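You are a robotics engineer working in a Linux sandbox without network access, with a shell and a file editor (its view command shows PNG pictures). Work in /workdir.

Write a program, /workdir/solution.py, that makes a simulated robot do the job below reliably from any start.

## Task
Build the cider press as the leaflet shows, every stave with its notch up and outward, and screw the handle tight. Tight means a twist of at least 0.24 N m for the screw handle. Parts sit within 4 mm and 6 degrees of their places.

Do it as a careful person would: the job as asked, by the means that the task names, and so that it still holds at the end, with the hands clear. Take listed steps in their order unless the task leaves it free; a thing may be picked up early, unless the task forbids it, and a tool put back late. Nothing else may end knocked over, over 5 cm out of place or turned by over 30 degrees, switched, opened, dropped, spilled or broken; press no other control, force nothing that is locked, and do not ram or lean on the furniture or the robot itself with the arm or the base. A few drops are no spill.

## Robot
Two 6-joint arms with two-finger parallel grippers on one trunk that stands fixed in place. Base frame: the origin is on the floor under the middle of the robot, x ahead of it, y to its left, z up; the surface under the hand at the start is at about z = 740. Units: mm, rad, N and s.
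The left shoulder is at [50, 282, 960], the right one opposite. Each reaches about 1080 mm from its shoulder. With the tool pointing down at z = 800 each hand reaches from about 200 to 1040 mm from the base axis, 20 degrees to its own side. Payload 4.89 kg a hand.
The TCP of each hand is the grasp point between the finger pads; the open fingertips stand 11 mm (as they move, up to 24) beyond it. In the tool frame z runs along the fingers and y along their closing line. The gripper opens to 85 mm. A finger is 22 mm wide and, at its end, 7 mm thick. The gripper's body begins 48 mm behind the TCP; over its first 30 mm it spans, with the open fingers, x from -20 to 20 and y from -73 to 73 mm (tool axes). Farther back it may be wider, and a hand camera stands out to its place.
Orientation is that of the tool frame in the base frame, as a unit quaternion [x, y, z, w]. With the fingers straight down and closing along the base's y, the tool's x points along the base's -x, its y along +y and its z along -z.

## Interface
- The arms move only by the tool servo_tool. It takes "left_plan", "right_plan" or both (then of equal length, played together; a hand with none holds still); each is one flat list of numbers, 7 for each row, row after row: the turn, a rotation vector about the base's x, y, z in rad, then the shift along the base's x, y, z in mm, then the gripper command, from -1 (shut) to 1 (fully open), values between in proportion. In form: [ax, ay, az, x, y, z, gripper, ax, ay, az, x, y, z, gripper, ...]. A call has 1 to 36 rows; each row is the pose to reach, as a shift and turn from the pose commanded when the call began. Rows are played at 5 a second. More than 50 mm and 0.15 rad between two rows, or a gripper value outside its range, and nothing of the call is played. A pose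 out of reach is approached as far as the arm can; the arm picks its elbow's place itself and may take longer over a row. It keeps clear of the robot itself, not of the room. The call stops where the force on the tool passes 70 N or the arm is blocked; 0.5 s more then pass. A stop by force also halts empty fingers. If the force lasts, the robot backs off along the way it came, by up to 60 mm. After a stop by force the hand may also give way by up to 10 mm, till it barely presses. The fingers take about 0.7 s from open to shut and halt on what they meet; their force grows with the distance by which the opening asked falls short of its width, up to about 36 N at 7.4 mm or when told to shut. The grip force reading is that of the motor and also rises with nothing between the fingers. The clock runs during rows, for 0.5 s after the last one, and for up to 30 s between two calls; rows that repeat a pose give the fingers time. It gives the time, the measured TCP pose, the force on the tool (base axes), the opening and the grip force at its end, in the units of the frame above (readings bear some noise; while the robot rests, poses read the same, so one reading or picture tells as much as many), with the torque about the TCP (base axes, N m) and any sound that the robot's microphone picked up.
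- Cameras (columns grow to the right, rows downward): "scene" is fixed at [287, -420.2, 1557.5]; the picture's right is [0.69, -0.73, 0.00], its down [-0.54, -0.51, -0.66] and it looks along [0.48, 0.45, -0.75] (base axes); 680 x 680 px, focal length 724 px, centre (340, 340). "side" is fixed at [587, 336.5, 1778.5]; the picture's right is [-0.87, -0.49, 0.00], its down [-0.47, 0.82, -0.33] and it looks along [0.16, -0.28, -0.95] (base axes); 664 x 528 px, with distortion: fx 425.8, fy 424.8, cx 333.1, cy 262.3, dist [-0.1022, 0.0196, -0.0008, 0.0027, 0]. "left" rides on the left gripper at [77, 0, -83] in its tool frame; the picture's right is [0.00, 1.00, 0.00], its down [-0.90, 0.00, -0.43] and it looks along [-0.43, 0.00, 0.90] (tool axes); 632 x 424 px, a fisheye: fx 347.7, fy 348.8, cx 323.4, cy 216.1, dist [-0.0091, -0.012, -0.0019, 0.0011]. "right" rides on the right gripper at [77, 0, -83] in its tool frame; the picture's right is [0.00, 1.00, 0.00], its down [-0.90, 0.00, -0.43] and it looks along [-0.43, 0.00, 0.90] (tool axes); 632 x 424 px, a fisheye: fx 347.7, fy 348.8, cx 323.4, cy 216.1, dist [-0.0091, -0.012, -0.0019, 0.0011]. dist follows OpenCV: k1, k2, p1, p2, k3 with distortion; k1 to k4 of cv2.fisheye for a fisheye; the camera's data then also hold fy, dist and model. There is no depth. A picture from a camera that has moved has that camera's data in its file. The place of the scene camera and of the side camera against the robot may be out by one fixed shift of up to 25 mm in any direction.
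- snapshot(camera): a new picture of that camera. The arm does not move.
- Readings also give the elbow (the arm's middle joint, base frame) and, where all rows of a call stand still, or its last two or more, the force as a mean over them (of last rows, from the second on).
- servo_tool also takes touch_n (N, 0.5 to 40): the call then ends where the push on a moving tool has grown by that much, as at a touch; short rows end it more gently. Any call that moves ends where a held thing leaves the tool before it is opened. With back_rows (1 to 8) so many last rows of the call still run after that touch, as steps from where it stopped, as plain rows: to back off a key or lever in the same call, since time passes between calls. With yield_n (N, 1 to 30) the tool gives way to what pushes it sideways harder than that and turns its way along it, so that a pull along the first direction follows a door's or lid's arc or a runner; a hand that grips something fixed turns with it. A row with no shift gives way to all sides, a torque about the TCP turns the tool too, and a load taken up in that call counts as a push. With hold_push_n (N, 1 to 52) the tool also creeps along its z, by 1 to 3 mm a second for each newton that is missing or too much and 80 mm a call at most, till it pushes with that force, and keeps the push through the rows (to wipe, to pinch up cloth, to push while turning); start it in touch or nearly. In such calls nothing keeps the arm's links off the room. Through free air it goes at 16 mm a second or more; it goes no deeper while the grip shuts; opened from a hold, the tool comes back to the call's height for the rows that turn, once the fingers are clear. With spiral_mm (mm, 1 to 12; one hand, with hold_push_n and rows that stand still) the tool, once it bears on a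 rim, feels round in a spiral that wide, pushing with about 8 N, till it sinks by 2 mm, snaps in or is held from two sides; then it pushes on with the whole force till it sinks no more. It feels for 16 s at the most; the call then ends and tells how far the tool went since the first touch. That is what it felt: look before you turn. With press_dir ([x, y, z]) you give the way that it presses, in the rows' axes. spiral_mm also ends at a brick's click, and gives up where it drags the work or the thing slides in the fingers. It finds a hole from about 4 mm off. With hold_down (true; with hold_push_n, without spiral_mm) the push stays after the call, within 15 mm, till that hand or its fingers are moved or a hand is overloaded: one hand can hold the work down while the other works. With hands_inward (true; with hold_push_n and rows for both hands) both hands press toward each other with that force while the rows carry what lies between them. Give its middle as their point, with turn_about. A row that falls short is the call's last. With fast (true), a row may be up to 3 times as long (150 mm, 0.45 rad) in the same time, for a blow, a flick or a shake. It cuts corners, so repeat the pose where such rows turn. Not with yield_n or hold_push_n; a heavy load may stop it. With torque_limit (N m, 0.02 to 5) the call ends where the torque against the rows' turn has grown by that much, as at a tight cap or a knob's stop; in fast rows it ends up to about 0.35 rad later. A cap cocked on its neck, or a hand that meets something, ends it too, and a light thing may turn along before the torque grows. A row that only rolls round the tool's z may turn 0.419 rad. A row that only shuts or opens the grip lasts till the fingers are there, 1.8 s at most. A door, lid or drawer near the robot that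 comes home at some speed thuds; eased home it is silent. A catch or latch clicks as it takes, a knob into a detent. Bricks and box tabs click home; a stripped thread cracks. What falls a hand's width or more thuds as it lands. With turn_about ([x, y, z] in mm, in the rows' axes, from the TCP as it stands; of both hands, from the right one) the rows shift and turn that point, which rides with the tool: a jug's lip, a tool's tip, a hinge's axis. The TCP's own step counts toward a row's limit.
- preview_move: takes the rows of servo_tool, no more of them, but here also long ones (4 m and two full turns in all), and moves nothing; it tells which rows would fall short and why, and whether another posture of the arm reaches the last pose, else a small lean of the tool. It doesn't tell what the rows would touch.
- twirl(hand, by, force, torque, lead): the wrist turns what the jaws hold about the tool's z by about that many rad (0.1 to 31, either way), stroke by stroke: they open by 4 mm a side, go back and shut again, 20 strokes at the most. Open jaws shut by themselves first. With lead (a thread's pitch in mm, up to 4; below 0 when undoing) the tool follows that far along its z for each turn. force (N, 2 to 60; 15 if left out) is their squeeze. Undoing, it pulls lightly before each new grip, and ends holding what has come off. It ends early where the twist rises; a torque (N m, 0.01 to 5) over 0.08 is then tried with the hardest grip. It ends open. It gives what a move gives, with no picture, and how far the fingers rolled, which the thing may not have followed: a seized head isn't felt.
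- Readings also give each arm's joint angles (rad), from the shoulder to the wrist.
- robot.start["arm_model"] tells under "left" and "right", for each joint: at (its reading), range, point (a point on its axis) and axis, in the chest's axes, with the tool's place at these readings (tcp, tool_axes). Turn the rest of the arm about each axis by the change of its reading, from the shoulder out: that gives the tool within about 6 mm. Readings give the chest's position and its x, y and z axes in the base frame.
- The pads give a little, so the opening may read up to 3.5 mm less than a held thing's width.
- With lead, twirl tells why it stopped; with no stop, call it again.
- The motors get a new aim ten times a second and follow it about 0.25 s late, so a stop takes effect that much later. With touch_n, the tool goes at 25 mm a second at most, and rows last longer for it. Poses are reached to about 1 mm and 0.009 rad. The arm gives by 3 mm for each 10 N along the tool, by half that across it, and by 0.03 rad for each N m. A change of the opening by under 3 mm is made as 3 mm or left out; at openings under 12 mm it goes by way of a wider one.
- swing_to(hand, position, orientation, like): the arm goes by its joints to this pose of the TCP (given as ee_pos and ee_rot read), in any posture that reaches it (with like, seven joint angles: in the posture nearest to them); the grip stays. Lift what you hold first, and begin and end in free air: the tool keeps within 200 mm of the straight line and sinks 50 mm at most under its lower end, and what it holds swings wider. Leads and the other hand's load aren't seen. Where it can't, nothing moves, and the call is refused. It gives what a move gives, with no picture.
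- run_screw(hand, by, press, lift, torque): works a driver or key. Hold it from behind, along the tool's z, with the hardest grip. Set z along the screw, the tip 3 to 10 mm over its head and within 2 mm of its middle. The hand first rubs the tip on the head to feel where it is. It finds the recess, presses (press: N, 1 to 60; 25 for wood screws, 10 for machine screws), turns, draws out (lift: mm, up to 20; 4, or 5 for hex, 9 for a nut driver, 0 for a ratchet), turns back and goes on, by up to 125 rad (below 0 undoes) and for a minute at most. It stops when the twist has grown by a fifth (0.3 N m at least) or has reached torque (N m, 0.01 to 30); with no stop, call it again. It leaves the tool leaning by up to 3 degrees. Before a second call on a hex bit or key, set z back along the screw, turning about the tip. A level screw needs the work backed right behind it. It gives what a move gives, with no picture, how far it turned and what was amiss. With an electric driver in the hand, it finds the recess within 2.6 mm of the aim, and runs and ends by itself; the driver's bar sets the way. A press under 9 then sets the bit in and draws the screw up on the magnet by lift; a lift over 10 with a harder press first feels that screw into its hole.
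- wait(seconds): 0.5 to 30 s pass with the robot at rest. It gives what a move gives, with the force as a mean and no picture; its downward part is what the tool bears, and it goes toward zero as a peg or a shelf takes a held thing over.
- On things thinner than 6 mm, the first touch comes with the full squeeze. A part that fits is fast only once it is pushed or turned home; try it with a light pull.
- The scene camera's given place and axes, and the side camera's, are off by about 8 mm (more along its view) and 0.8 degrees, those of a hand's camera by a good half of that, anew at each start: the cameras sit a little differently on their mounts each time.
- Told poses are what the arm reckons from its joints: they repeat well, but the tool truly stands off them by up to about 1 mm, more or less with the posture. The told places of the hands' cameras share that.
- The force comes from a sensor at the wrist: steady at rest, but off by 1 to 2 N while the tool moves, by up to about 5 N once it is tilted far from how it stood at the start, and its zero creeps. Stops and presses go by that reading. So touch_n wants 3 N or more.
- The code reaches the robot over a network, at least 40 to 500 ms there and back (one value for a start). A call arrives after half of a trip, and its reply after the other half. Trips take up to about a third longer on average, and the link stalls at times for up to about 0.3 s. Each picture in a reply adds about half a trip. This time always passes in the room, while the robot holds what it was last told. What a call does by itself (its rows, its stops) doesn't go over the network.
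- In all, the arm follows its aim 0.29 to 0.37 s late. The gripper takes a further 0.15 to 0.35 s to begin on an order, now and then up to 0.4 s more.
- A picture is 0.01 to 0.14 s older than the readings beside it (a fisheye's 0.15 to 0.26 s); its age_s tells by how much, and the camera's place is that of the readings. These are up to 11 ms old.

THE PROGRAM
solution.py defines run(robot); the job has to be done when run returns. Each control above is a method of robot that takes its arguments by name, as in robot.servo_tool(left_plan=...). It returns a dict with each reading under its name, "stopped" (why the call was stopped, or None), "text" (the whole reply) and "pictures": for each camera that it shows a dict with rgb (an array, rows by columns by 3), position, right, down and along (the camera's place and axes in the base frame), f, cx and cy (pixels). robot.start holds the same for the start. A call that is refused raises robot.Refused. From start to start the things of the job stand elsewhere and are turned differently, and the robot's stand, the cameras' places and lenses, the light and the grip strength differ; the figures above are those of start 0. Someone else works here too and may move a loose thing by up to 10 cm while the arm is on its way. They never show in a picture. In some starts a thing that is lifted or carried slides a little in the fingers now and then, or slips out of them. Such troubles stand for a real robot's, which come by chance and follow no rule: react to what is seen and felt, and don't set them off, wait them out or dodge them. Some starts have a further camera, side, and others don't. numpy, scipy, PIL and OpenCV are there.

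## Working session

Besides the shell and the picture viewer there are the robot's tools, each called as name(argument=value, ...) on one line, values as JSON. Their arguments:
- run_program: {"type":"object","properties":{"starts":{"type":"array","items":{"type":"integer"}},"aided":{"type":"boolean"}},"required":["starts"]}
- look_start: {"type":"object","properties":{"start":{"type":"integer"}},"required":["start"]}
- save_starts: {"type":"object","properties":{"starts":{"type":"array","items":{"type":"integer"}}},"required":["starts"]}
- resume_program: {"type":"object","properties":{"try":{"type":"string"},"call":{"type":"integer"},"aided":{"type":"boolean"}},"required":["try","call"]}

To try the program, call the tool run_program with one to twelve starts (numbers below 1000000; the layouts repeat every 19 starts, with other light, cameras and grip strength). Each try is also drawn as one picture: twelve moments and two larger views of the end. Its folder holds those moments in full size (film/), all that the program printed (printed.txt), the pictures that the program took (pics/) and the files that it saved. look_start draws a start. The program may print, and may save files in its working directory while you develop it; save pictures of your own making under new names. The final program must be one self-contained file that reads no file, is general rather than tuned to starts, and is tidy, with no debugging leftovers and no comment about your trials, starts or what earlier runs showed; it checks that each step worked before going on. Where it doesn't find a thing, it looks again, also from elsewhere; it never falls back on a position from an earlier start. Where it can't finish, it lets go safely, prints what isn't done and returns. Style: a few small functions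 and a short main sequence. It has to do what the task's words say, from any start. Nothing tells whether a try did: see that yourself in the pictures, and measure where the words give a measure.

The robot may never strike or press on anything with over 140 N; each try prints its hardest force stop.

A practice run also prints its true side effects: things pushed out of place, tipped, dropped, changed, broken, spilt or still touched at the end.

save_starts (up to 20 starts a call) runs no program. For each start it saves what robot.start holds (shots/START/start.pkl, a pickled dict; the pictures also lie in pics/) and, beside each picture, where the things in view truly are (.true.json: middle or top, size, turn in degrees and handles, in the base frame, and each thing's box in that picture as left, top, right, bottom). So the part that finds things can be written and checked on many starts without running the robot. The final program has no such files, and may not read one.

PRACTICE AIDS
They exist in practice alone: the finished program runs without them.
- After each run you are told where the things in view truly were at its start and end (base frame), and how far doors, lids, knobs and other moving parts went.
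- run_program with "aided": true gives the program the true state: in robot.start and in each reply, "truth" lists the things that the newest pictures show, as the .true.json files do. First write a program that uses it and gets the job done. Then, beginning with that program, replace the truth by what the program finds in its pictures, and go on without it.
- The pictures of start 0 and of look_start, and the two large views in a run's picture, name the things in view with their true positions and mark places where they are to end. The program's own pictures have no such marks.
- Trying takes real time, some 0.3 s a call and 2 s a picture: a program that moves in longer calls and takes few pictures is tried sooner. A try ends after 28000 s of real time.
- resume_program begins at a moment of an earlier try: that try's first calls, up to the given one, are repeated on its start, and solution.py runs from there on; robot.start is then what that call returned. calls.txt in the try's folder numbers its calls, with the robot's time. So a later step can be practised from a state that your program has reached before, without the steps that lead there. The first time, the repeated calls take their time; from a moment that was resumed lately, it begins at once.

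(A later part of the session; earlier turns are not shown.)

run_program(starts=[3])

```text
start 3: the program crashed; ended at 5 s after 3 calls; force stops 0; side effects: none; picture: runs/008_start3/film.png
truly, at the start (base frame, mm): cider press pan middle [533.0, 58.0, 840.0], turned -108.0 degrees; basket stave middle [570.0, 434.0, 806.0], turned -164.0 degrees; basket stave middle [580.0, 398.0, 806.0], turned -164.0 degrees; basket stave middle [591.0, 361.0, 806.0], turned -164.0 degrees; basket stave middle [602.0, 325.0, 806.0], turned -164.0 degrees; basket stave middle [612.0, 288.0, 806.0], turned -164.0 degrees; basket stave middle [623.0, 252.0, 806.0], turned -164.0 degrees; basket stave middle [631.0, -144.0, 806.0], turned 175.0 degrees; basket stave middle [627.0, -182.0, 806.0], turned 175.0 degrees; basket stave middle [624.0, -220.0, 806.0], turned 175.0 degrees; basket stave middle [620.0, -258.0, 806.0], turned 175.0 degrees; basket stave middle [617.0, -296.0, 806.0], turned 175.0 degrees; basket stave middle [613.0, -333.0, 806.0], turned 175.0 degrees; basket hoop middle [385.0, 350.0, 750.0], turned -4.0 degrees; pressing plate middle [477.0, -160.0, 792.0], turned -102.0 degrees; pressing block middle [450.0, -373.0, 754.0], turned 68.0 degrees
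truly, at the end (base frame, mm): cider press pan middle [533.0, 58.0, 840.0], turned -108.0 degrees; basket stave middle [570.0, 434.0, 806.0], turned -164.0 degrees; basket stave middle [580.0, 398.0, 806.0], turned -164.0 degrees; basket stave middle [591.0, 361.0, 806.0], turned -164.0 degrees; basket stave middle [602.0, 325.0, 806.0], turned -164.0 degrees; basket stave middle [612.0, 288.0, 806.0], turned -164.0 degrees; basket stave middle [623.0, 252.0, 806.0], turned -164.0 degrees; basket stave middle [631.0, -144.0, 806.0], turned 175.0 degrees; basket stave middle [627.0, -182.0, 806.0], turned 175.0 degrees; basket stave middle [624.0, -220.0, 806.0], turned 175.0 degrees; basket stave middle [620.0, -258.0, 806.0], turned 175.0 degrees; basket stave middle [617.0, -296.0, 806.0], turned 175.0 degrees; basket stave middle [613.0, -333.0, 806.0], turned 175.0 degrees; basket hoop middle [385.0, 350.0, 750.0], turned -4.0 degrees; pressing plate middle [477.0, -160.0, 792.0], turned -102.0 degrees; pressing block middle [450.0, -373.0, 754.0], turned 68.0 degrees
Traceback (most recent call last):
  File "solution.py", line 833, in run
    try: _run(_Count(robot))
         ~~~~^^^^^^^^^^^^^^^
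  File "solution.py", line 754, in run
    bench.set_up()
    ~~~~~~~~~~~~^^
  File "solution.py", line 592, in set_up
    views = self.survey()
  File "solution.py", line 581, in survey
    views.append(arm.look())
                 ~~~~~~~~^^
  File "solution.py", line 815, in _look2
    r=self.read(self.robot.snapshot(camera=self.hand)); pic=r["pictures"][self.hand]
  File "solution.py", line 437, in read
    self.told = frame(reply[self.hand + "_ee_pos"], Rotation.from_quat(reply[self.hand + "_ee_rot"]).as_rotvec())
                      ~~~~~^^^^^^^^^^^^^^^^^^^^^^^
KeyError: 'left_ee_pos'
```

```bash
cd /workdir && cat mk.sh && wc -l src/* dev/* && cat src/a_frames.py src/b_shapes.py
```

```text
#!/bin/bash
# dev build: ./mk.sh [main]
cd /workdir; if [ -n "$1" ]; then cat src/[a-y]_*.py "$@" dev/dbg.py > solution.py; else cat src/*_*.py dev/dbg.py > solution.py; fi; python3 -c "import ast;ast.parse(open('solution.py').read())"
   69 src/a_frames.py
  160 src/b_shapes.py
  190 src/c_vision.py
   96 src/d_arm.py
  119 src/e_bench.py
   45 dev/base0.py
   61 dev/cal.pkl
   37 dev/cal.py
   38 dev/dbg.py
   27 dev/det.py
   29 dev/e1.py
   54 dev/e2.py
   21 dev/e3.py
   79 dev/e4.py
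  147 dev/e5.py
  108 dev/e5lib.py
   57 dev/e6.py
    0 dev/fit1.pkl
   42 dev/fit1.py
    1 dev/fit2.pkl
   51 dev/fit2.py
   33 dev/fit3.py
   17 dev/fit4.py
   28 dev/fs.py
   37 dev/off.py
   30 dev/reach.py
   20 dev/show.py
   64 dev/vt.py
 1660 total
"""Builds the cider press in the leaflet's order and screws its handle tight.

Every part is found by matching a model of its edges to the hand cameras' pictures. The cameras
are calibrated on the pan first. Lengths are in mm, angles in rad, poses are 4 x 4 matrices.
"""
import itertools

import cv2
import numpy as np
from numpy import pi
from numpy.linalg import inv, norm
from scipy.optimize import least_squares, linear_sum_assignment
from scipy.spatial.transform import Rotation

DEG = pi / 180
TABLE_Z = 740.0


class Failed(Exception):
    """A step did not work."""


# ---------------------------------------------------------------- poses

def frame(position=(0, 0, 0), turn=(0, 0, 0)):
    pose = np.eye(4)
    pose[:3, :3] = cv2.Rodrigues(np.array(turn, float))[0]
    pose[:3, 3] = position
    return pose


def flat(x=0, y=0, z=0, yaw=0):
    return frame((x, y, z), (0, 0, yaw))


def nudge(six):
    return frame(six[:3], six[3:6])


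def raised(pose, by):
    return flat(z=by) @ pose


def carry(pose, points):
    return points @ pose[:3, :3].T + pose[:3, 3]


def turn_of(pose):
    return Rotation.from_matrix(pose[:3, :3]).as_rotvec()


def yaw_of(pose):
    return np.arctan2(pose[1, 0], pose[0, 0])


def wrap(angle):
    return (angle + pi) % (2 * pi) - pi


def finger_length(opening):
    """How far the fingertips stand beyond the TCP."""
    return 11 + 0.92 * (np.sqrt(57.15 ** 2 - (opening / 2 - 4.9) ** 2) - 43)


def tool_at(tips, heading, lean, opening):
    """Tool pose with the fingertips round a point. With a lean, they point along the heading."""
    return flat(*tips, heading) @ frame(turn=(0, pi - lean, 0)) @ flat(z=-finger_length(opening))


# ---------------------------------------------------------------- models of the parts

class Shape:
    """Edges to look for and convex solids that hide them. Top faces also go into the outline."""

    def __init__(self, period=None, colour=None):
        self.period = period            # the turn after which it looks the same; None if round
        self.colour = colour            # a mix of R, G, B that is greater left of every edge
        self.edges = np.zeros((0, 7))   # point, tangent, 1 if part of the outline from above
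        self.rods = []                  # cylinders, whose sides depend on the viewpoint
        self.solids = []                # rows n, d of the half-spaces n.x + d < 0

    def line(self, a, b, top=False, gap=4.0):
        a, b = np.array(a, float), np.array(b, float)
        count = max(2, int(norm(b - a) / gap))
        points = a + (b - a) * ((np.arange(count) + 1) / (count + 1))[:, None]
        rest = np.tile([*(b - a) / norm(b - a), top], (count, 1))
        self.edges = np.vstack([self.edges, np.hstack([points, rest])])
        return self

    def loop(self, corners, top=True, gap=4.0):
        for a, b in zip(corners, np.roll(corners, -1, axis=0)):
            self.line(a, b, top, gap)
        return self

    def circle(self, radius, z, top=True, sense=1):
        a = np.linspace(0, 2 * pi, int(np.clip(2.4 * radius, 24, 120)), endpoint=False)
        cos, sin, one = np.cos(a), np.sin(a), np.ones_like(a)
        rows = np.c_[radius * cos, radius * sin, z * one, -sense * sin, sense * cos, 0 * one, top * one]
        self.edges = np.vstack([self.edges, rows])
        return self

    def lump(self, xs, ys, zs):
        normals = np.kron(np.eye(3), [[-1], [1]])
        self.solids.append(np.c_[normals, [xs[0], -xs[1], ys[0], -ys[1], zs[0], -zs[1]]])
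        return self

    def box(self, xs, ys, zs, top=True, gap=4.0):
        corners = [(xs[i], ys[j]) for i, j in ((0, 0), (1, 0), (1, 1), (0, 1))]
        self.loop([(*c, zs[0]) for c in corners], False, gap)
        self.loop([(*c, zs[1]) for c in corners], top, gap)
        for c in corners:
            self.line((*c, zs[0]), (*c, zs[1]), False, gap)
        return self.lump(xs, ys, zs)

    def drum(self, radius, zs):
        a = np.arange(20) * pi / 10
        sides = np.c_[np.cos(a), np.sin(a), 0 * a, 0 * a - 0.985 * radius]
        self.solids.append(np.vstack([sides, [0, 0, -1, zs[0]], [0, 0, 1, -zs[1]]]))
        return self

    def cylinder(self, radius, zs):
        self.rods.append((np.array([0, 0, zs[0]], float), np.array([0, 0, zs[1]], float), radius))
        return self.circle(radius, zs[0], False).circle(radius, zs[1]).drum(radius, zs)

    def add(self, other, pose):
        e = other.edges
        moved = np.c_[carry(pose, e[:, :3]), e[:, 3:6] @ pose[:3, :3].T, e[:, 6]]
        self.edges = np.vstack([self.edges, moved])
        self.rods += [(carry(pose, a), carry(pose, b), radius) for a, b, radius in other.rods]
        self.solids += [solid @ inv(pose) for solid in other.solids]
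        return self

    def seen_from(self, eye):
        """All edges, with the sides of the cylinders."""
        sides = Shape()
        for a, b, radius in self.rods:
            axis = (b - a) / norm(b - a)
            out = eye - a - (eye - a) @ axis * axis
            if norm(out) > 3 * radius:
                cos = radius / norm(out)
                for sin in np.sqrt(1 - cos ** 2) * np.array([1, -1]):
                    off = (cos * out + sin * np.cross(axis, out)) * cos
                    sides.line(a + off, b + off, True)
        return np.vstack([self.edges, sides.edges])


def pan_shape():
    """The spout points along -y; socket k lies at 30 k degrees."""
    pan = Shape(pi / 6, colour=(1, -0.7, 0)).circle(101, 42).circle(96.5, 42, sense=-1).circle(74.2, 39.7)
    socket = Shape().loop([(53, -13, 39.7), (53, 13, 39.7), (67.7, 13, 39.7), (67.7, -13, 39.7)])
    for k in range(12):
        pan.add(socket, flat(yaw=k * pi / 6))
    return pan.drum(7.5, (43, 201))


def stave_shape():
    """The notch is at the top, on the +x side; the tongue beside it is tapered."""
    stave = Shape(2 * pi).box((-6.5, 6.5), (-12, 12), (0, 92), top=False, gap=3)
    stave.edges = stave.edges[(stave.edges[:, 2] < 91.9) | (stave.edges[:, 0] > 1.5)]
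    for x, y in itertools.product((-6.5, 1.5), (-12, 12)):
        stave.line((x, y, 92), (x, y, 108), gap=2)
    stave.loop([(-5.5, -10, 112), (-1, -10, 112), (-1, 10, 112), (-5.5, 10, 112)], gap=1.5)
    return stave.lump((-6.5, 1.5), (-12, 12), (92, 107.5)).lump((-5.5, -1), (-10, 10), (107, 112))


def hoop_shape():
    """The lugs lie along x."""
    hoop = Shape(pi).circle(67, 20).circle(64, 20).circle(67, 0, False).circle(64, 0, False)
    for k in range(36):
        hoop.add(Shape().lump((64.1, 66.8), (-5.9, 5.9), (0, 20)), flat(yaw=k * pi / 18))
    lug = Shape().lump((94, 97), (-21.5, 21.5), (0, 20))
    for z, (x, y) in itertools.product((0, 20), ((97, 21.5), (94, 18.5))):
        lug.line((x, -y, z), (x, y, z), z > 0).line((65, y, z), (x, y, z), z > 0).line((65, -y, z), (x, -y, z), z > 0)
    lug.lump((64, 97), (18.5, 21.5), (0, 20)).lump((64, 97), (-21.5, -18.5), (0, 20))
    return hoop.add(lug, flat()).add(lug, flat(yaw=pi))


def handle_shape():
    """The bar lies along x."""
    handle = Shape(pi).cylinder(16, (0, 34)).circle(7, 34)
    arm = Shape()
    arm.rods = [(np.array([18., 0, 14]), np.array([54., 0, 14]), 4), (np.array([54., 0, 14]), np.array([65., 0, 14]), 6)]
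    arm.lump((16, 65), (-2.8, 2.8), (11.2, 16.8))
    return handle.add(arm, flat()).add(arm, flat(yaw=pi))


def gripper_shape(opening):
    hand = Shape().lump((-20, 20), (-75, 75), (-80, -48))
    tip, gap = finger_length(opening), opening / 2
    for side in (1, -1):
        hand.lump((-11, 11), sorted((side * gap, side * (gap + 13))), (tip - 38, tip))
        hand.lump((-20, 20), sorted((side * gap, side * 75)), (-50, tip - 40))
    return hand


PAN = pan_shape()
SPOUT = Shape(2 * pi, PAN.colour).line((-5.5, -103, 29), (-5.5, -125, 29), gap=2).line((5.5, -125, 29), (5.5, -103, 29), gap=2)
STAVE = stave_shape()
RACK = Shape(pi).box((-35, 35), (-120, 120), (0, 10), gap=7).box((-19.5, 19.5), (-120, 120), (10, 30), gap=7)
PLATE = Shape().cylinder(51.5, (0, 8)).cylinder(15, (8, 104)).circle(7.3, 104)
HOOP = hoop_shape()
BLOCK = Shape(pi).box((-45, 45), (-22, 22), (0, 28)).circle(7.5, 27.5)
WASHER = Shape().cylinder(20, (0, 10)).circle(8.2, 10)
HANDLE = handle_shape()


class Thing:
    """A shape with its pose: in the base frame, or in the frame of the thing that it is on."""

    def __init__(self, name, shape, local=None, on=None):
        self.name, self.shape, self.local, self.on = name, shape, local, on

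    @property
    def pose(self):
        return self.local if self.on is None else self.on.pose @ self.local

    @pose.setter
    def pose(self, pose):
        self.local = pose if self.on is None else inv(self.on.pose) @ pose

    def put_on(self, other):
        pose, self.on = self.pose, other
        self.pose = pose

    def solids(self):
        back = inv(self.pose)
        return [solid @ back for solid in self.shape.solids]
```

```bash
cd /workdir && cat src/c_vision.py src/d_arm.py
```

```text
# ---------------------------------------------------------------- vision

def sample(image, pixels):
    """The image's values at pixels of any shape (..., 2)."""
    rows = pixels.reshape(-1, pixels.shape[-2], 2).astype(np.float32)
    values = cv2.remap(image, rows, None, cv2.INTER_LINEAR, borderMode=cv2.BORDER_REPLICATE)
    return values.reshape(*pixels.shape[:-1], -1)


def edge_field(image, floor=3.0):
    """Per pixel the doubled direction of the colour gradient; of length 1 at a clear edge."""
    gx, gy = (cv2.Sobel(image, cv2.CV_32F, i, 1 - i, scale=1 / 8) for i in (1, 0))
    xx, yy, xy = (gx * gx).sum(2), (gy * gy).sum(2), (gx * gy).sum(2)
    return np.dstack([xx - yy, 2 * xy]) / (xx + yy + 3 * floor ** 2)[..., None]


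def hidden(eye, points, solids, margin):
    """Which points lie behind one of the solids, grown by a margin."""
    if not solids or not len(points):
        return np.zeros(len(points), bool)
    planes, starts = np.vstack(solids), np.cumsum([0] + [len(s) for s in solids[:-1]])
    lengths = norm(points - eye, axis=1)[:, None]
    slope = (points - eye) / lengths @ planes[:, :3].T
    cut = (margin - planes @ [*eye, 1]) / np.where(abs(slope) < 1e-9, 1e-9, slope)
    enter = np.maximum.reduceat(np.where(slope <= -1e-9, cut, 0), starts, axis=1)
    leave = np.minimum.reduceat(np.where(slope > -1e-9, cut, lengths), starts, axis=1)
    return (np.minimum(leave, lengths) > enter).any(axis=1)


class View:
    """A picture of a hand's fisheye camera."""

    def __init__(self, picture, arm):
        self.arm, self.told = arm, arm.told
        self.focal = np.array([picture["f"], picture["fy"]])
        self.centre, self.dist = np.array([picture["cx"], picture["cy"]]), picture["dist"]
        self.image = cv2.GaussianBlur(picture["rgb"].astype(np.float32), (0, 0), 0.7)
        self.field = cv2.GaussianBlur(edge_field(self.image), (0, 0), 0.8)
        self.fingers = Shape().add(gripper_shape(arm.width), arm.pose).solids

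    @property
    def pose(self):
        return self.arm.offset @ self.told @ self.arm.mount

    def lens(self, points):
        """Pixels of points in the camera's frame."""
        off = np.hypot(points[..., 0], points[..., 1]) + 1e-9
        angle = np.minimum(np.arctan2(off, points[..., 2]), 1.5)
        bent = angle * np.polyval([*self.dist[::-1], 1], angle * angle)
        return self.centre + self.focal * points[..., :2] * (bent / off)[..., None]

    def pixels(self, points):
        return self.lens(carry(inv(self.pose), points))

    def inside(self, pixels):
        return ((pixels > 5) & (pixels < np.array(self.image.shape[1::-1]) - 6)).all(axis=-1)

    def visible(self, shape, relative, others):
        """Points and tangents of the edges in view, for a pose of the shape in the camera's frame."""
        eye, pose = inv(relative)[:3, 3], self.pose @ relative
        points, tangents, _ = np.hsplit(shape.seen_from(eye), [3, 6])
        ok = self.inside(self.lens(carry(relative, points))) & ~hidden(eye, points, shape.solids, -0.25)
        points, tangents = points[ok], tangents[ok]
        ok = ~hidden(self.pose[:3, 3], carry(pose, points), self.fingers + others, 1.0)
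        return points[ok], tangents[ok]

    def normals(self, points, tangents):
        """Pixels and unit normals of edges in the camera's frame."""
        pixels = self.lens(points)
        along = self.lens(points + 0.1 * tangents) - pixels
        along /= norm(along, axis=-1, keepdims=True) + 1e-12
        return pixels, along[..., ::-1] * [1, -1]

    def nearest_edges(self, pixels, normals, window, colour):
        """Across each expected edge: how far off the best edge lies, and whether there is one."""
        steps = np.arange(-window - 1, window + 1.01, 0.5)
        across = pixels[:, None] + normals[:, None] * steps[:, None]
        profile = sum(sample(self.image, across + k * normals[:, None, ::-1] * [1, -1]) for k in (-1, 0, 1)) / 3
        rise = profile[:, 2:] - profile[:, :-2]
        rise = norm(rise, axis=2) if colour is None else rise @ colour
        before, here, after, steps = rise[:, :-2], rise[:, 1:-1], rise[:, 2:], steps[2:-2]
        peaks = np.where((here >= before) & (here > after) & (here > 3.5), here, 0)
        merit = np.sqrt(peaks) * np.exp(-(steps / window) ** 2)
        at = np.arange(len(pixels)), merit.argmax(axis=1)
        fine = 0.25 * (before - after)[at] / np.minimum((before + after - 2 * here)[at], -1e-6)
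        return steps[at[1]] + np.clip(fine, -0.25, 0.25), merit[at] > 0


def agreement(view, shape, poses, others):
    """For each of several similar poses, the summed match with the picture; and the edge count."""
    relative = inv(view.pose) @ poses
    points, tangents = view.visible(shape, relative[len(poses) // 2], others)
    if not len(points):
        return np.zeros(len(poses)), 0
    turns = relative[:, :3, :3].transpose(0, 2, 1)
    pixels, n = view.normals(points @ turns + relative[:, None, :3, 3], tangents @ turns)
    field = sample(view.field, pixels)
    match = field[..., 0] * (n[..., 0] ** 2 - n[..., 1] ** 2) + field[..., 1] * 2 * n[..., 0] * n[..., 1]
    return (match * view.inside(pixels)).sum(axis=1), len(points)


def best_of(shape, views, poses, others):
    poses = np.array(poses)
    return poses[sum(agreement(view, shape, poses, others)[0] for view in views).argmax()]


def align(shape, views, relative, spread, others, windows=(4, 3, 2, 2)):
    """Finds x so that relative(x, view), the shape's pose in each camera, fits the edges seen.

    spread is how far x may be expected from zero. Gives x, the share of edges met and their count.
    """
    x, spread = np.zeros(len(spread)), np.array(spread, float)
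    for window in windows:
        matches, count = [], 0
        for view in views:
            pose = relative(x * spread, view)
            points, tangents = view.visible(shape, pose, others)
            if len(points):
                pixels, normals = view.normals(carry(pose, points), tangents @ pose[:3, :3].T)
                off, ok = view.nearest_edges(pixels, normals, window, shape.colour)
                matches.append((view, points[ok], (pixels + normals * off[:, None])[ok], normals[ok]))
                count += len(points)
        if count < 10:
            return x * spread, 0.0, count

        def misses(x):
            return np.concatenate([((view.lens(carry(relative(x * spread, view), points)) - found) * normals).sum(1)
                                   for view, points, found, normals in matches])

        miss = misses(x)
        slopes = np.array([misses(x + 1e-3 * step) - miss for step in np.eye(len(x))]).T / 1e-3
        for _ in range(4):
            weighted = slopes.T / (1 + (miss / (0.25 * window)) ** 2)
            step = -np.linalg.solve(weighted @ slopes + np.eye(len(x)), weighted @ miss + x)
            x, miss = x + step, miss + slopes @ step
    return x * spread, (abs(miss) < 0.9).sum() / count, count


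def refine(shape, pose, views, spread, others=(), pivot=None, windows=(4, 3, 2, 2)):
    """Improves a pose by shifts and turns in a pivot frame. Gives it, the share met and the count."""
    pivot = pose if pivot is None else pivot
    rest = inv(pivot) @ pose
    x, share, count = align(shape, views, lambda x, view: inv(view.pose) @ pivot @ nudge(x) @ rest,
                            spread, list(others), windows)
    return pivot @ nudge(x) @ rest, share, count


def plan_field(views, z, xs, ys):
    """The edge field of the level plane at a height, as a mean over the views, less any even grain."""
    grid = np.dstack([*np.meshgrid(xs, ys), np.full((len(ys), len(xs)), z)])
    total, count = 0, 0
    for view in views:
        pixels, few = view.pixels(grid), grid[::4, ::4]
        behind = hidden(view.pose[:3, 3], few.reshape(-1, 3), view.fingers, 2.0).reshape(few.shape[:2])
        free = view.inside(pixels) & ~np.kron(behind, np.ones((4, 4), bool))[:len(ys), :len(xs)]
        total = total + edge_field(sample(view.image, pixels), 4.0) * free[..., None]
        count = count + free
    mean = (total / (count + 0.5)[..., None]).astype(np.float32)
    return cv2.GaussianBlur(mean, (0, 0), 0.7) - 0.7 * cv2.GaussianBlur(mean, (0, 0), 6)


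def candidates(shape, views, centre, reach, most=6, cell=2.0):
    """Poses within reach (x, y) of a centre where the shape's outline from above matches best."""
    outline = shape.seen_from(np.array([0, 0, 1e4]))
    outline = outline[outline[:, 6] > 0]
    half = int(norm(outline[:, :2], axis=1).max() / cell) + 2
    xs, ys = (c + np.arange(-int(r / cell) - half, int(r / cell) + half + 1) * cell for c, r in zip(centre, reach))
    heights = np.round(outline[:, 2] / 6) * 6
    levels = [(outline[heights == h], plan_field(views, centre[2] + outline[heights == h, 2].mean(), xs, ys))
              for h in np.unique(heights)]
    yaws = np.linspace(0, shape.period, int(half * shape.period / 2.5), endpoint=False) if shape.period else [0]
    best, best_yaw = np.full((len(ys), len(xs)), -np.inf), np.zeros((len(ys), len(xs)))
    for yaw in yaws:
        score = 0
        for edges, field in levels:
            kernel = np.zeros((2 * half + 1, 2 * half + 1, 2), np.float32)
            cells = np.round(carry(flat(yaw=yaw), edges[:, :3]) / cell).astype(int) + half
            doubled = 2 * (np.arctan2(edges[:, 4], edges[:, 3]) + yaw)
            np.add.at(kernel, (cells[:, 1], cells[:, 0]), -np.c_[np.cos(doubled), np.sin(doubled)])
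            score = score + sum(cv2.filter2D(field[..., i], -1, kernel[..., i]) for i in (0, 1))
        best_yaw[score > best] = yaw
        best = np.maximum(best, score)
    best, poses = best[half:-half, half:-half], []
    for _ in range(most):
        i, j = np.unravel_index(best.argmax(), best.shape)
        poses.append(flat(xs[j + half], ys[i + half], centre[2], best_yaw[i + half, j + half]))
        best[max(0, i - 6):i + 7, max(0, j - 6):j + 7] = -np.inf
    return poses


# ---------------------------------------------------------------- arms

class Arm:
    """One arm with its gripper and camera."""

    ROLL_LIMIT = 2.98

    def __init__(self, robot, hand):
        self.robot, self.hand, self.side = robot, hand, 1 if hand == "left" else -1
        self.base = np.add(robot.start["chest position"], robot.start["arm_model"][hand]["point"][0])
        self.offset = np.eye(4)         # the shift that makes both arms agree at the pan
        self.opening = 85.0             # as last asked
        picture = self.read(robot.start)["pictures"][hand]
        axes = Rotation.from_matrix(np.c_[picture["right"], picture["down"], picture["along"]])
        self.mount = inv(self.told) @ frame(picture["position"], axes.as_rotvec())

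    def read(self, reply):
        self.told = frame(reply[self.hand + "_ee_pos"], Rotation.from_quat(reply[self.hand + "_ee_rot"]).as_rotvec())
        self.width = reply[self.hand + "_width"]
        self.force = np.array(reply[self.hand + "_contact_force"])
        self.torque = np.array(reply[self.hand + "_wrist_torque"])
        return reply

    @property
    def pose(self):
        return self.offset @ self.told

    def posture(self, pose):
        """For a tool pose: how much farther the elbow could stretch, the swivel and the wrist's roll."""
        wrist = pose[:3, 3] - 242 * pose[:3, 2] - self.base
        swivel = np.arctan2(wrist[1], wrist[0]) + self.side * np.arcsin(min(1, 134 / norm(wrist[:2])))
        across = np.array([-np.sin(swivel), np.cos(swivel), 0])
        link = np.cross(pose[:3, 2], across)
        link /= norm(link)
        span = norm(wrist - wrist @ across * across - 100 * link)
        return min(817 - span, span - 150), swivel, np.arctan2(link @ -pose[:3, 1], link @ -pose[:3, 0])

    def slack(self, *poses):
        """The least room to the arm's limits over some tool poses; below zero they are out of reach."""
        return min(min(stretch - 8, 400 * (self.ROLL_LIMIT - abs(roll))) for stretch, _, roll in map(self.posture, poses))

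    def in_reach(self, pose):
        """The pose, drawn back toward the shoulder as far as needed."""
        back = (self.base - pose[:3, 3])[:2]
        for pulled in (flat(*back * share) @ pose for share in np.arange(0, 0.5, 0.005)):
            if self.posture(pulled)[0] > 10:
                return pulled
        return pose

    def path(self, start, goal, step):
        """Poses along a straight line, rolling the way that the wrist allows."""
        (_, swivel0, roll0), (_, swivel1, roll1) = self.posture(start), self.posture(goal)
        yaw = swivel1 - swivel0 + roll1 - roll0
        rest = turn_of(flat(yaw=-yaw) @ goal @ inv(start))
        shift = goal[:3, 3] - start[:3, 3]
        count = int(max(norm(shift) / step, (abs(yaw) + norm(rest)) / 0.13)) + 1
        shares = [0.3, *np.arange(count) + 1, count + 0.7, count + 1] if count > 3 and step > 10 else np.arange(count) + 1
        poses = []
        for share in np.array(shares) / shares[-1]:
            poses.append(flat(yaw=share * yaw) @ frame(turn=share * rest) @ start)
            poses[-1][:3, 3] = start[:3, 3] + share * shift
        return [self.in_reach(pose) for pose in poses]

    def play(self, poses, **options):
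        """Runs through tool poses; gives why the arm stopped short, or None."""
        while poses:
            turns = [turn_of(pose @ inv(self.pose)) for pose in poses[:36]]
            count = next((i for i, turn in enumerate(turns) if norm(turn) > 2.9), len(turns))
            rows = [[*turn, *pose[:3, 3] - self.pose[:3, 3], self.opening / 42.5 - 1] for turn, pose in zip(turns[:count], poses)]
            reply = self.read(self.robot.servo_tool(**{self.hand + "_plan": np.ravel(rows).tolist()}, **options))
            self.text = reply["text"] #D
            poses = poses[count:]
            if reply["stopped"]:
                return reply["stopped"]
        return None

    def move(self, *goals, step=35, **options):
        legs = zip((self.pose, *goals), goals)
        return self.play([pose for start, goal in legs for pose in self.path(start, goal, step)], **options)

    def travel(self, goal, height):
        """Goes up, across with the TCP at a height or above, and down."""
        corners = [self.in_reach(raised(pose, height - pose[2, 3])) for pose in (self.pose, goal) if pose[2, 3] < height]
        stopped = self.move(*corners, goal)
        if stopped:
            raise Failed(f"the {self.hand} arm was stopped on its way: {stopped}")

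    def grip(self, opening):
        self.opening = opening
        self.play([self.pose] * 3)
        return self.width

    def look(self):
        return View(self.read(self.robot.snapshot(camera=self.hand))["pictures"][self.hand], self)
```

```bash
cd /workdir && cat src/e_bench.py dev/dbg.py dev/e5lib.py dev/e6.py
```

```text
# ---------------------------------------------------------------- finding things

SURVEY = ((450, 200, -25), (580, 300, -15), (720, 230, -8))
SLOTS = [flat(0, 38 * k - 95, 10) for k in range(6)]
SOCKETS = [flat(yaw=k * pi / 6) @ flat(60.5, 0, 24) for k in range(12)]


def camera_at(eye, heading, lean):
    """The tool pose that puts the hand's camera at a place."""
    return flat(*eye, heading) @ frame(turn=(0, pi - lean, 0)) @ flat(-77, 0, 83)


def calibrate(arm, views, pose):
    """Finds how the camera sits on the arm from several views of the pan; gives the pan's pose."""
    singles = [refine(PAN, candidates(PAN, [view], pose[:3, 3], (25, 25), 1, 1.5)[0], [view], (3, 3, 6, .01, .01, .02))[0]
               for view in views]
    yaw = np.angle(sum(np.exp(12j * yaw_of(single)) for single in singles)) / 12
    pose, spread = flat(*pose[:3, 3], yaw), np.array([3, 3, 6, .01, .01, .01, 10, 10, 1.5, 1e-4, 1e-4, .02])
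    marks = np.array([(70, 0, 40), (0, 70, 40), (-70, 0, 40), (0, -70, 40)])
    seen = [view.pixels(carry(flat(*single[:3, 3], yaw + wrap(12 * (yaw_of(single) - yaw)) / 12), marks))
            for view, single in zip(views, singles)]

    def relative(x, view):
        return inv(view.pose @ nudge(x[:6])) @ pose @ nudge(x[6:])

    def misses(x):
        return np.r_[x, np.ravel([view.lens(carry(relative(x * spread, view), marks)) for view in views]) - np.ravel(seen)]

    x = least_squares(misses, np.zeros(12), loss="soft_l1").x * spread
    arm.mount, pose = arm.mount @ nudge(x[:6]), pose @ nudge(x[6:])
    x, share, _ = align(PAN, views, relative, spread, [], (3, 2, 2, 1.5))
    arm.mount, pose = arm.mount @ nudge(x[:6]), pose @ nudge(x[6:])
    log('calibrated', arm.hand, share, pose, arm.mount) #D
    return pose, share


def merit(share, count):
    return share * count / (count + 100)


class Bench:
    """The two arms and what they know of the things on the table."""

    def __init__(self, robot):
        self.arms = [Arm(robot, "left"), Arm(robot, "right")]
        self.pan = Thing("pan", PAN)
        self.things = []

    def solids(self, *but):
        return [solid for thing in self.things if thing not in but for solid in thing.solids()]

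    def park(self, arm):
        rest = tool_at((450, 470 * arm.side, 1070), 0, 0, 85)
        if norm(arm.pose[:3, 3] - rest[:3, 3]) > 10:
            arm.travel(rest, 1050)

    def use(self, arm):
        self.park(self.arms[arm is self.arms[0]])

    def survey(self):
        views = []
        for arm in self.arms:
            self.use(arm)
            for x, y, lean in SURVEY:
                arm.travel(camera_at((x, y * arm.side, 1230), 0, lean * DEG), 1050)
                views.append(arm.look())
        return views

    def find(self, shape, views, centre=(600, 0, TABLE_Z), reach=(400, 620), but=()):
        others = self.solids(*but)
        fits = [refine(shape, pose, views, (4, 4, 1, 1e-4, 1e-4, .05), others) for pose in candidates(shape, views, centre, reach, 6, 2.5)]
        pose, share, count = max(fits, key=lambda fit: merit(*fit[1:]))
        log('find', pose, share, count) #D
        return pose if merit(share, count) > 0.4 else None

    def set_up(self):
        views = self.survey()
        pose = candidates(PAN, views, (600, 0, TABLE_Z), (400, 400), 1, 3.0)[0]
        for arm in self.arms[::-1]:
            self.use(arm)
            heading, close = np.arctan2(*(pose[:3, 3] - arm.base)[1::-1]), []
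            for turn, lean, back in ((-100, 0, 0), (0, 25, 90), (0, -20, -20), (100, 0, 0)):
                tips = carry(flat(*pose[:3, 3], heading), np.array([-back, 0, 235]))
                arm.travel(arm.in_reach(tool_at(tips, heading + turn * DEG, lean * DEG, 85)), 980)
                close.append(arm.look())
            seen, share = calibrate(arm, close, pose)
            if self.pan.local is None:
                pose = flat(*seen[:2, 3], TABLE_Z, yaw_of(seen))
            arm.offset = frame(pose[:3, 3] - seen[:3, 3])
            self.pan.pose = pose
        turned = [pose @ flat(yaw=k * pi / 6) for k in range(12)]
        shares = [merit(*refine(SPOUT, pose, close, [1e-4] * 6, windows=(2,))[1:]) for pose in turned]
        log('spout', np.array(shares)) #D
        self.pan.pose = turned[np.argmax(shares)]
        self.things.append(self.pan)
        full = Shape(2 * pi).add(RACK, flat())
        for slot in SLOTS:
            full.add(STAVE, slot)
        for _ in range(2):
            rack = Thing("rack", RACK, self.find(full, views))
            self.things += [rack] + [Thing("stave", STAVE, slot, rack) for slot in SLOTS]
        for name, shape in (("hoop", HOOP), ("plate", PLATE), ("block", BLOCK), ("handle", HANDLE), ("washer", WASHER)):
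            self.things.append(Thing(name, shape, self.find(shape, views)))

    def named(self, name):
        return [thing for thing in self.things if thing.name == name]

    def fit(self, thing, views, spread=(2, 2, .7, 1e-4, 1e-4, .02), pivot=None):
        pose, share, count = refine(thing.shape, thing.pose, views, spread, self.solids(thing), pivot, (5, 3, 2, 2))
        pv = thing.pose if pivot is None else pivot #D
        log('  fit', thing.name, views[-1].n, inv(pv) @ pose @ inv(thing.pose) @ pv, share, count) #D
        thing.pose = pose
        note(views[-1], self, thing) #D
        return share

    def fit_held(self, arm, thing, view):
        return self.fit(thing, [view], (2, .4, 2, .005, .03, .005), arm.pose @ flat(z=15))




# ================= development only
import re as _re, pickle as _pk, time as _tm
_LOG=[]; _NOTES=[]; _ARMS={}; _TXT=[]; _CALLS=[0]
def _fmt(a):
    if isinstance(a,np.ndarray) and a.shape==(4,4): return '[%s|%s]'%(' '.join('%.1f'%x for x in a[:3,3]),' '.join('%.1f'%x for x in turn_of(a)/DEG))
    if isinstance(a,np.ndarray): return '('+' '.join('%.2f'%x for x in a.ravel())+')'
    if isinstance(a,(float,np.floating)): return '%.2f'%a
    return _re.sub(r'stopped in row (\d+).*tool got',r'STOP\1',str(a))
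def log(*a):
    _TXT.append('%d: '%_CALLS[0]+' '.join(map(_fmt,a)))
def note(view,bench,thing):
    _NOTES.append((view.n,thing.name,thing.pose.copy(),[(t.name,t.pose.copy()) for t in bench.things if t is not thing and t.local is not None]))
def _look2(self):
    r=self.read(self.robot.snapshot(camera=self.hand)); pic=r["pictures"][self.hand]
    v=View(pic,self); v.n=len(_LOG); _ARMS[self.hand]=self
    _LOG.append(dict(pic=pic,hand=self.hand,tool=self.pose.copy(),told=self.told.copy(),width=self.width,truth=r.get('truth'),call=_CALLS[0]))
    return v
Arm.look=_look2
class _Count:
    def __init__(s,r): s._r=r; s.start=r.start; s.Refused=r.Refused
    def __getattr__(s,k):
        f=getattr(s._r,k)
        def g(**kw):
            _CALLS[0]+=1
            r=f(**kw)
            if k!='snapshot': _RAW.append((_CALLS[0],k,{a:b for a,b in kw.items() if 'plan' not in a},r.get('text')))
            return r
        return g
_RAW=[]
_run=run
def run(robot):
    try: _run(_Count(robot))
    finally:
        if _LOG: _LOG[-1].update(mounts={h:a.mount for h,a in _ARMS.items()},offsets={h:a.offset for h,a in _ARMS.items()})
        _pk.dump(_LOG,open('views.pkl','wb')); _pk.dump(_NOTES,open('notes.pkl','wb'))
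        open('log.txt','w').write('\n'.join(_TXT)+'\n'); open('raw.txt','w').write('\n'.join('## %d %s %s\n%s'%r for r in _RAW))
def stave_grip(side, lean=20):
    return tool_at((-2.5, side * (2.8 + 0.28 * (lean - 20)), 97.5), side * pi / 2, lean * DEG, 8)


def rel(a, b):
    return inv(a) @ b


def hand_points(opening):
    gap, tip = opening / 2, finger_length(opening)
    outline = [(11, gap + 7, tip), (11, gap + 13, tip - 8), (11, gap + 13, tip - 35), (20, gap + 34, tip - 44), (20, min(75, gap + 60), -60),
               (20, 0, -48), (60, 25, -62), (100, 25, -80), (100, 0, -80), (60, 0, -62)]
    return np.array([(i * x, j * y, z) for x, y, z in outline for i in (1, -1) for j in (1, -1)])


def clearance(points, solids):
    return min((points @ solid[:, :3].T + solid[:, 3]).max(axis=1).min() for solid in solids)


def choose(bench, thing, local, grips, opening, high):
    period = thing.shape.period or pi / 12
    turns = [flat(yaw=a) for a in np.arange(0, 6.2, period)]
    target = bench.pan.pose @ local
    solids = bench.solids(thing) + Shape().add(Shape().drum(101, (0, 42)), bench.pan.pose).solids
    options = []
    for arm in bench.arms:
        def ease(pose, up):
            return min(60, arm.slack(pose, raised(pose, up))) - 3 * abs(arm.posture(pose)[2])
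        for k, grip in enumerate(grips):
            a, i = max((min(ease(thing.pose @ t @ grip, 60), 3 * clearance(carry(thing.pose @ t @ grip, hand_points(opening)), solids)), i) for i, t in enumerate(turns))
            b, j = max((ease(target @ t @ grip, high), j) for j, t in enumerate(turns))
            options.append((min(a, b) - 10 * (1 + grip[2, 2]) * 10 + 0.01 * (a + b), arm, grip, turns[i], turns[j]))
    score, arm, grip, a, b = max(options, key=lambda o: o[0])
    log('==', thing.name, arm.hand, score, grip)
    thing.pose = thing.pose @ a
    return arm, grip, local @ b


def held(bench, arm, thing, view, wide=False):
    pivot = arm.pose @ flat(z=15)
    rest = inv(pivot) @ thing.pose
    if wide:
        others = bench.solids(thing)
        for steps in ([(0, y, 0, rx, 0, 0) for y in np.arange(-3, 3.1, .5) for rx in np.arange(-.06, .061, .01)],
                      [(x, 0, z, 0, ry, 0) for x in np.arange(-3, 3.1, 1) for z in np.arange(-3, 3.1, 1) for ry in np.arange(-.03, .031, .01)]):
            new = best_of(thing.shape, [view], [pivot @ nudge(s) @ inv(pivot) @ thing.pose for s in steps], others)
            log('  coarse', inv(pivot) @ new @ inv(thing.pose) @ pivot)
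            if steps[0][1]: thing.pose = new
    share = bench.fit(thing, [view], (1.5, 1, 1.5, .01, .03, .01), pivot)
    return share


def pick(bench, arm, thing, grip, opening, hover, lift):
    bench.use(arm)
    arm.opening = opening
    arm.travel(arm.in_reach(raised(thing.pose @ grip, hover + 40) @ flat(z=-40)), 990)
    view = arm.look()
    if thing.on is not None:
        bench.fit(thing.on, [view])
    bench.fit(thing, [view], (2, 2, 1, 1e-4, 1e-4, .02 if thing.on is None else .005))
    arm.move(raised(thing.pose @ grip, hover))
    bench.fit(thing, [arm.look()], (1, 1, 1, 1e-4, 1e-4, .02 if thing.on is None else .005))
    stop = arm.move(thing.pose @ grip, step=5, touch_n=6)
    log('down', stop, rel(thing.pose @ grip, arm.pose), arm.force, arm.width, thing.pose)
    f0 = arm.force
    arm.grip(0)
    log('shut', arm.width, arm.force, arm.torque)
    thing.put_on(arm)
    thing.local = inv(grip)
    stop = arm.move(raised(arm.pose, lift), step=8)
    log('lifted', stop, arm.width, arm.force - f0, arm.torque)
    held(bench, arm, thing, arm.look(), True)
    log('  in hand', grip @ thing.local)


def place(bench, arm, thing, local, high, entry, opening, back=0, release=True):
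    pan = bench.pan
    goal = lambda up: raised(pan.pose @ local, up) @ inv(thing.local)
    aside = lambda pose: frame(back * pose[:3, 0] * [1, 1, 0] / norm(pose[:2, 0])) @ pose
    arm.travel(arm.in_reach(aside(goal(high))), 955 + arm.pose[2, 3] - thing.pose[2, 3])
    view = arm.look()
    held(bench, arm, thing, view)
    bench.fit(pan, [view])
    arm.move(goal(high), goal(entry + 6), step=20)
    view = arm.look()
    held(bench, arm, thing, view)
    if not back:
        bench.fit(pan, [view])
    arm.move(goal(entry + 5))
    log('over', rel(pan.pose @ local, thing.pose), arm.force)
    f0 = arm.force
    for _ in range(3):
        stop = arm.move(goal(-4), step=4, touch_n=7)
        log('inserted', stop, rel(pan.pose @ local, thing.pose), arm.force - f0, arm.torque)
        if rel(pan.pose @ local, thing.pose)[2, 3] < 2 or not release: break
    held(bench, arm, thing, arm.look())
    log('  seen at', rel(pan.pose @ local, thing.pose))
    if not release: return
    thing.put_on(pan)
    arm.grip(opening)
    log('open', arm.width, arm.force)
    stop = arm.move(arm.pose @ flat(z=-45), step=10)
    thing.local = local
    view = arm.look()
    bench.fit(pan, [view])
    bench.fit(thing, [view], (1, 1, 1, .02, .02, .02))


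def wide(bench, arm, thing, view, n=40):
    rng = np.random.default_rng(0)
    pivot = arm.pose @ flat(z=15); others = bench.solids(thing)
    spread = np.array((2, .7, 2, .08, .08, .02))
    best = max((refine(thing.shape, pivot @ nudge(k * spread) @ inv(pivot) @ thing.pose, [view], spread, others, pivot, (10, 6, 3, 2)) for k in [0] + list(rng.normal(size=(n, 6)))), key=lambda f: merit(*f[1:]))
    thing.pose = best[0]; note(view, bench, thing)
    return best[1]


def run(robot):
    bench = Bench(robot)
    bench.set_up()
    arm = bench.arms[0]; hoop = bench.named('hoop')[0]
    # small moves
    rng = np.random.default_rng(1); out = []
    arm.travel(tool_at((500, 250, 1000), 1.0, .35, 8), 1000)
    for k in range(60):
        size = (0.5, 1, 2, 10)[k % 4] if k < 40 else 0
        d = rng.normal(size=3) * size if size else np.array([0, 0, 10. * (-1) ** (k // 2)])
        p0 = arm.pose
        n = 2
        rows = [[0, 0, 0, *(d * min(1, (i + 1) / n)), 0] for i in range(n + (k % 3))]
        arm.read(robot.servo_tool(left_plan=np.ravel(rows).tolist())); p1 = arm.pose
        arm.read(robot.wait(seconds=1.0)); p2 = arm.pose
        out.append((d, p0, p1, p2))
    _pk.dump(out, open('moves.pkl', 'wb'))
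    grips = dict(K=(tool_at((95.5, 0, 1), pi / 2, 0, 3), 18), C=(tool_at((77, 0, 1.5), pi, 0, 43), 60), C30=(tool_at((75, 0, 7), pi, 30 * DEG, 43), 60),
                 A2=(tool_at((80.5, 0, 2), pi / 2, 0, 33), 50), A9=(tool_at((80.5, 0, 9), pi / 2, 0, 33), 50), B=(tool_at((81, 20, 1), pi, 0, 3), 18))
    for name, (grip, opening) in grips.items():
        hoop.pose = max((hoop.pose @ flat(yaw=a) for a in (0, pi)), key=lambda p: -abs(arm.posture(p @ grip)[2]))
        arm.opening = opening
        arm.travel(raised(hoop.pose @ grip, 130), 900)
        view = arm.look()
        pose = bench.find(HOOP, [view], hoop.pose[:3, 3], (130, 130), [hoop])
        hoop.pose = max((pose @ flat(yaw=a) for a in (0, pi)), key=lambda p: -abs(arm.posture(p @ grip)[2]))
        arm.move(raised(hoop.pose @ grip, 35))
        view = arm.look()
        if bench.fit(hoop, [view]) < 0.5:
            arm.move(raised(arm.pose, 100))
            hoop.pose = bench.find(HOOP, [arm.look()], hoop.pose[:3, 3], (130, 130), [hoop])
            hoop.pose = max((hoop.pose @ flat(yaw=a) for a in (0, pi)), key=lambda p: -abs(arm.posture(p @ grip)[2]))
            arm.move(raised(hoop.pose @ grip, 35)); bench.fit(hoop, [arm.look()])
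        home = hoop.pose
        stop = arm.move(hoop.pose @ grip, step=5, touch_n=6)
        log('==', name, stop, rel(hoop.pose @ grip, arm.pose), arm.grip(0))
        hoop.put_on(arm); down = arm.pose
        arm.move(raised(arm.pose, 50), step=5)
        log(name, 'lift', wide(bench, arm, hoop, arm.look()), grip @ hoop.local, arm.width)
        arm.move(raised(down, 200), flat(60, -100, 200) @ down, raised(down, 200), raised(down, 60), step=15)
        log(name, 'slow', wide(bench, arm, hoop, arm.look()), grip @ hoop.local, arm.width)
        arm.move(raised(down, 200), flat(60, -100, 200) @ down, raised(down, 200), raised(down, 60))
        log(name, 'fast', wide(bench, arm, hoop, arm.look()), grip @ hoop.local, arm.width)
        robot.wait(seconds=15)
        log(name, 'wait', wide(bench, arm, hoop, arm.look()), grip @ hoop.local, arm.width)
        arm.move(raised(down, 3), step=5)
        arm.grip(opening); hoop.on = None; hoop.local = home
        arm.move(raised(arm.pose, 60), step=10)
```

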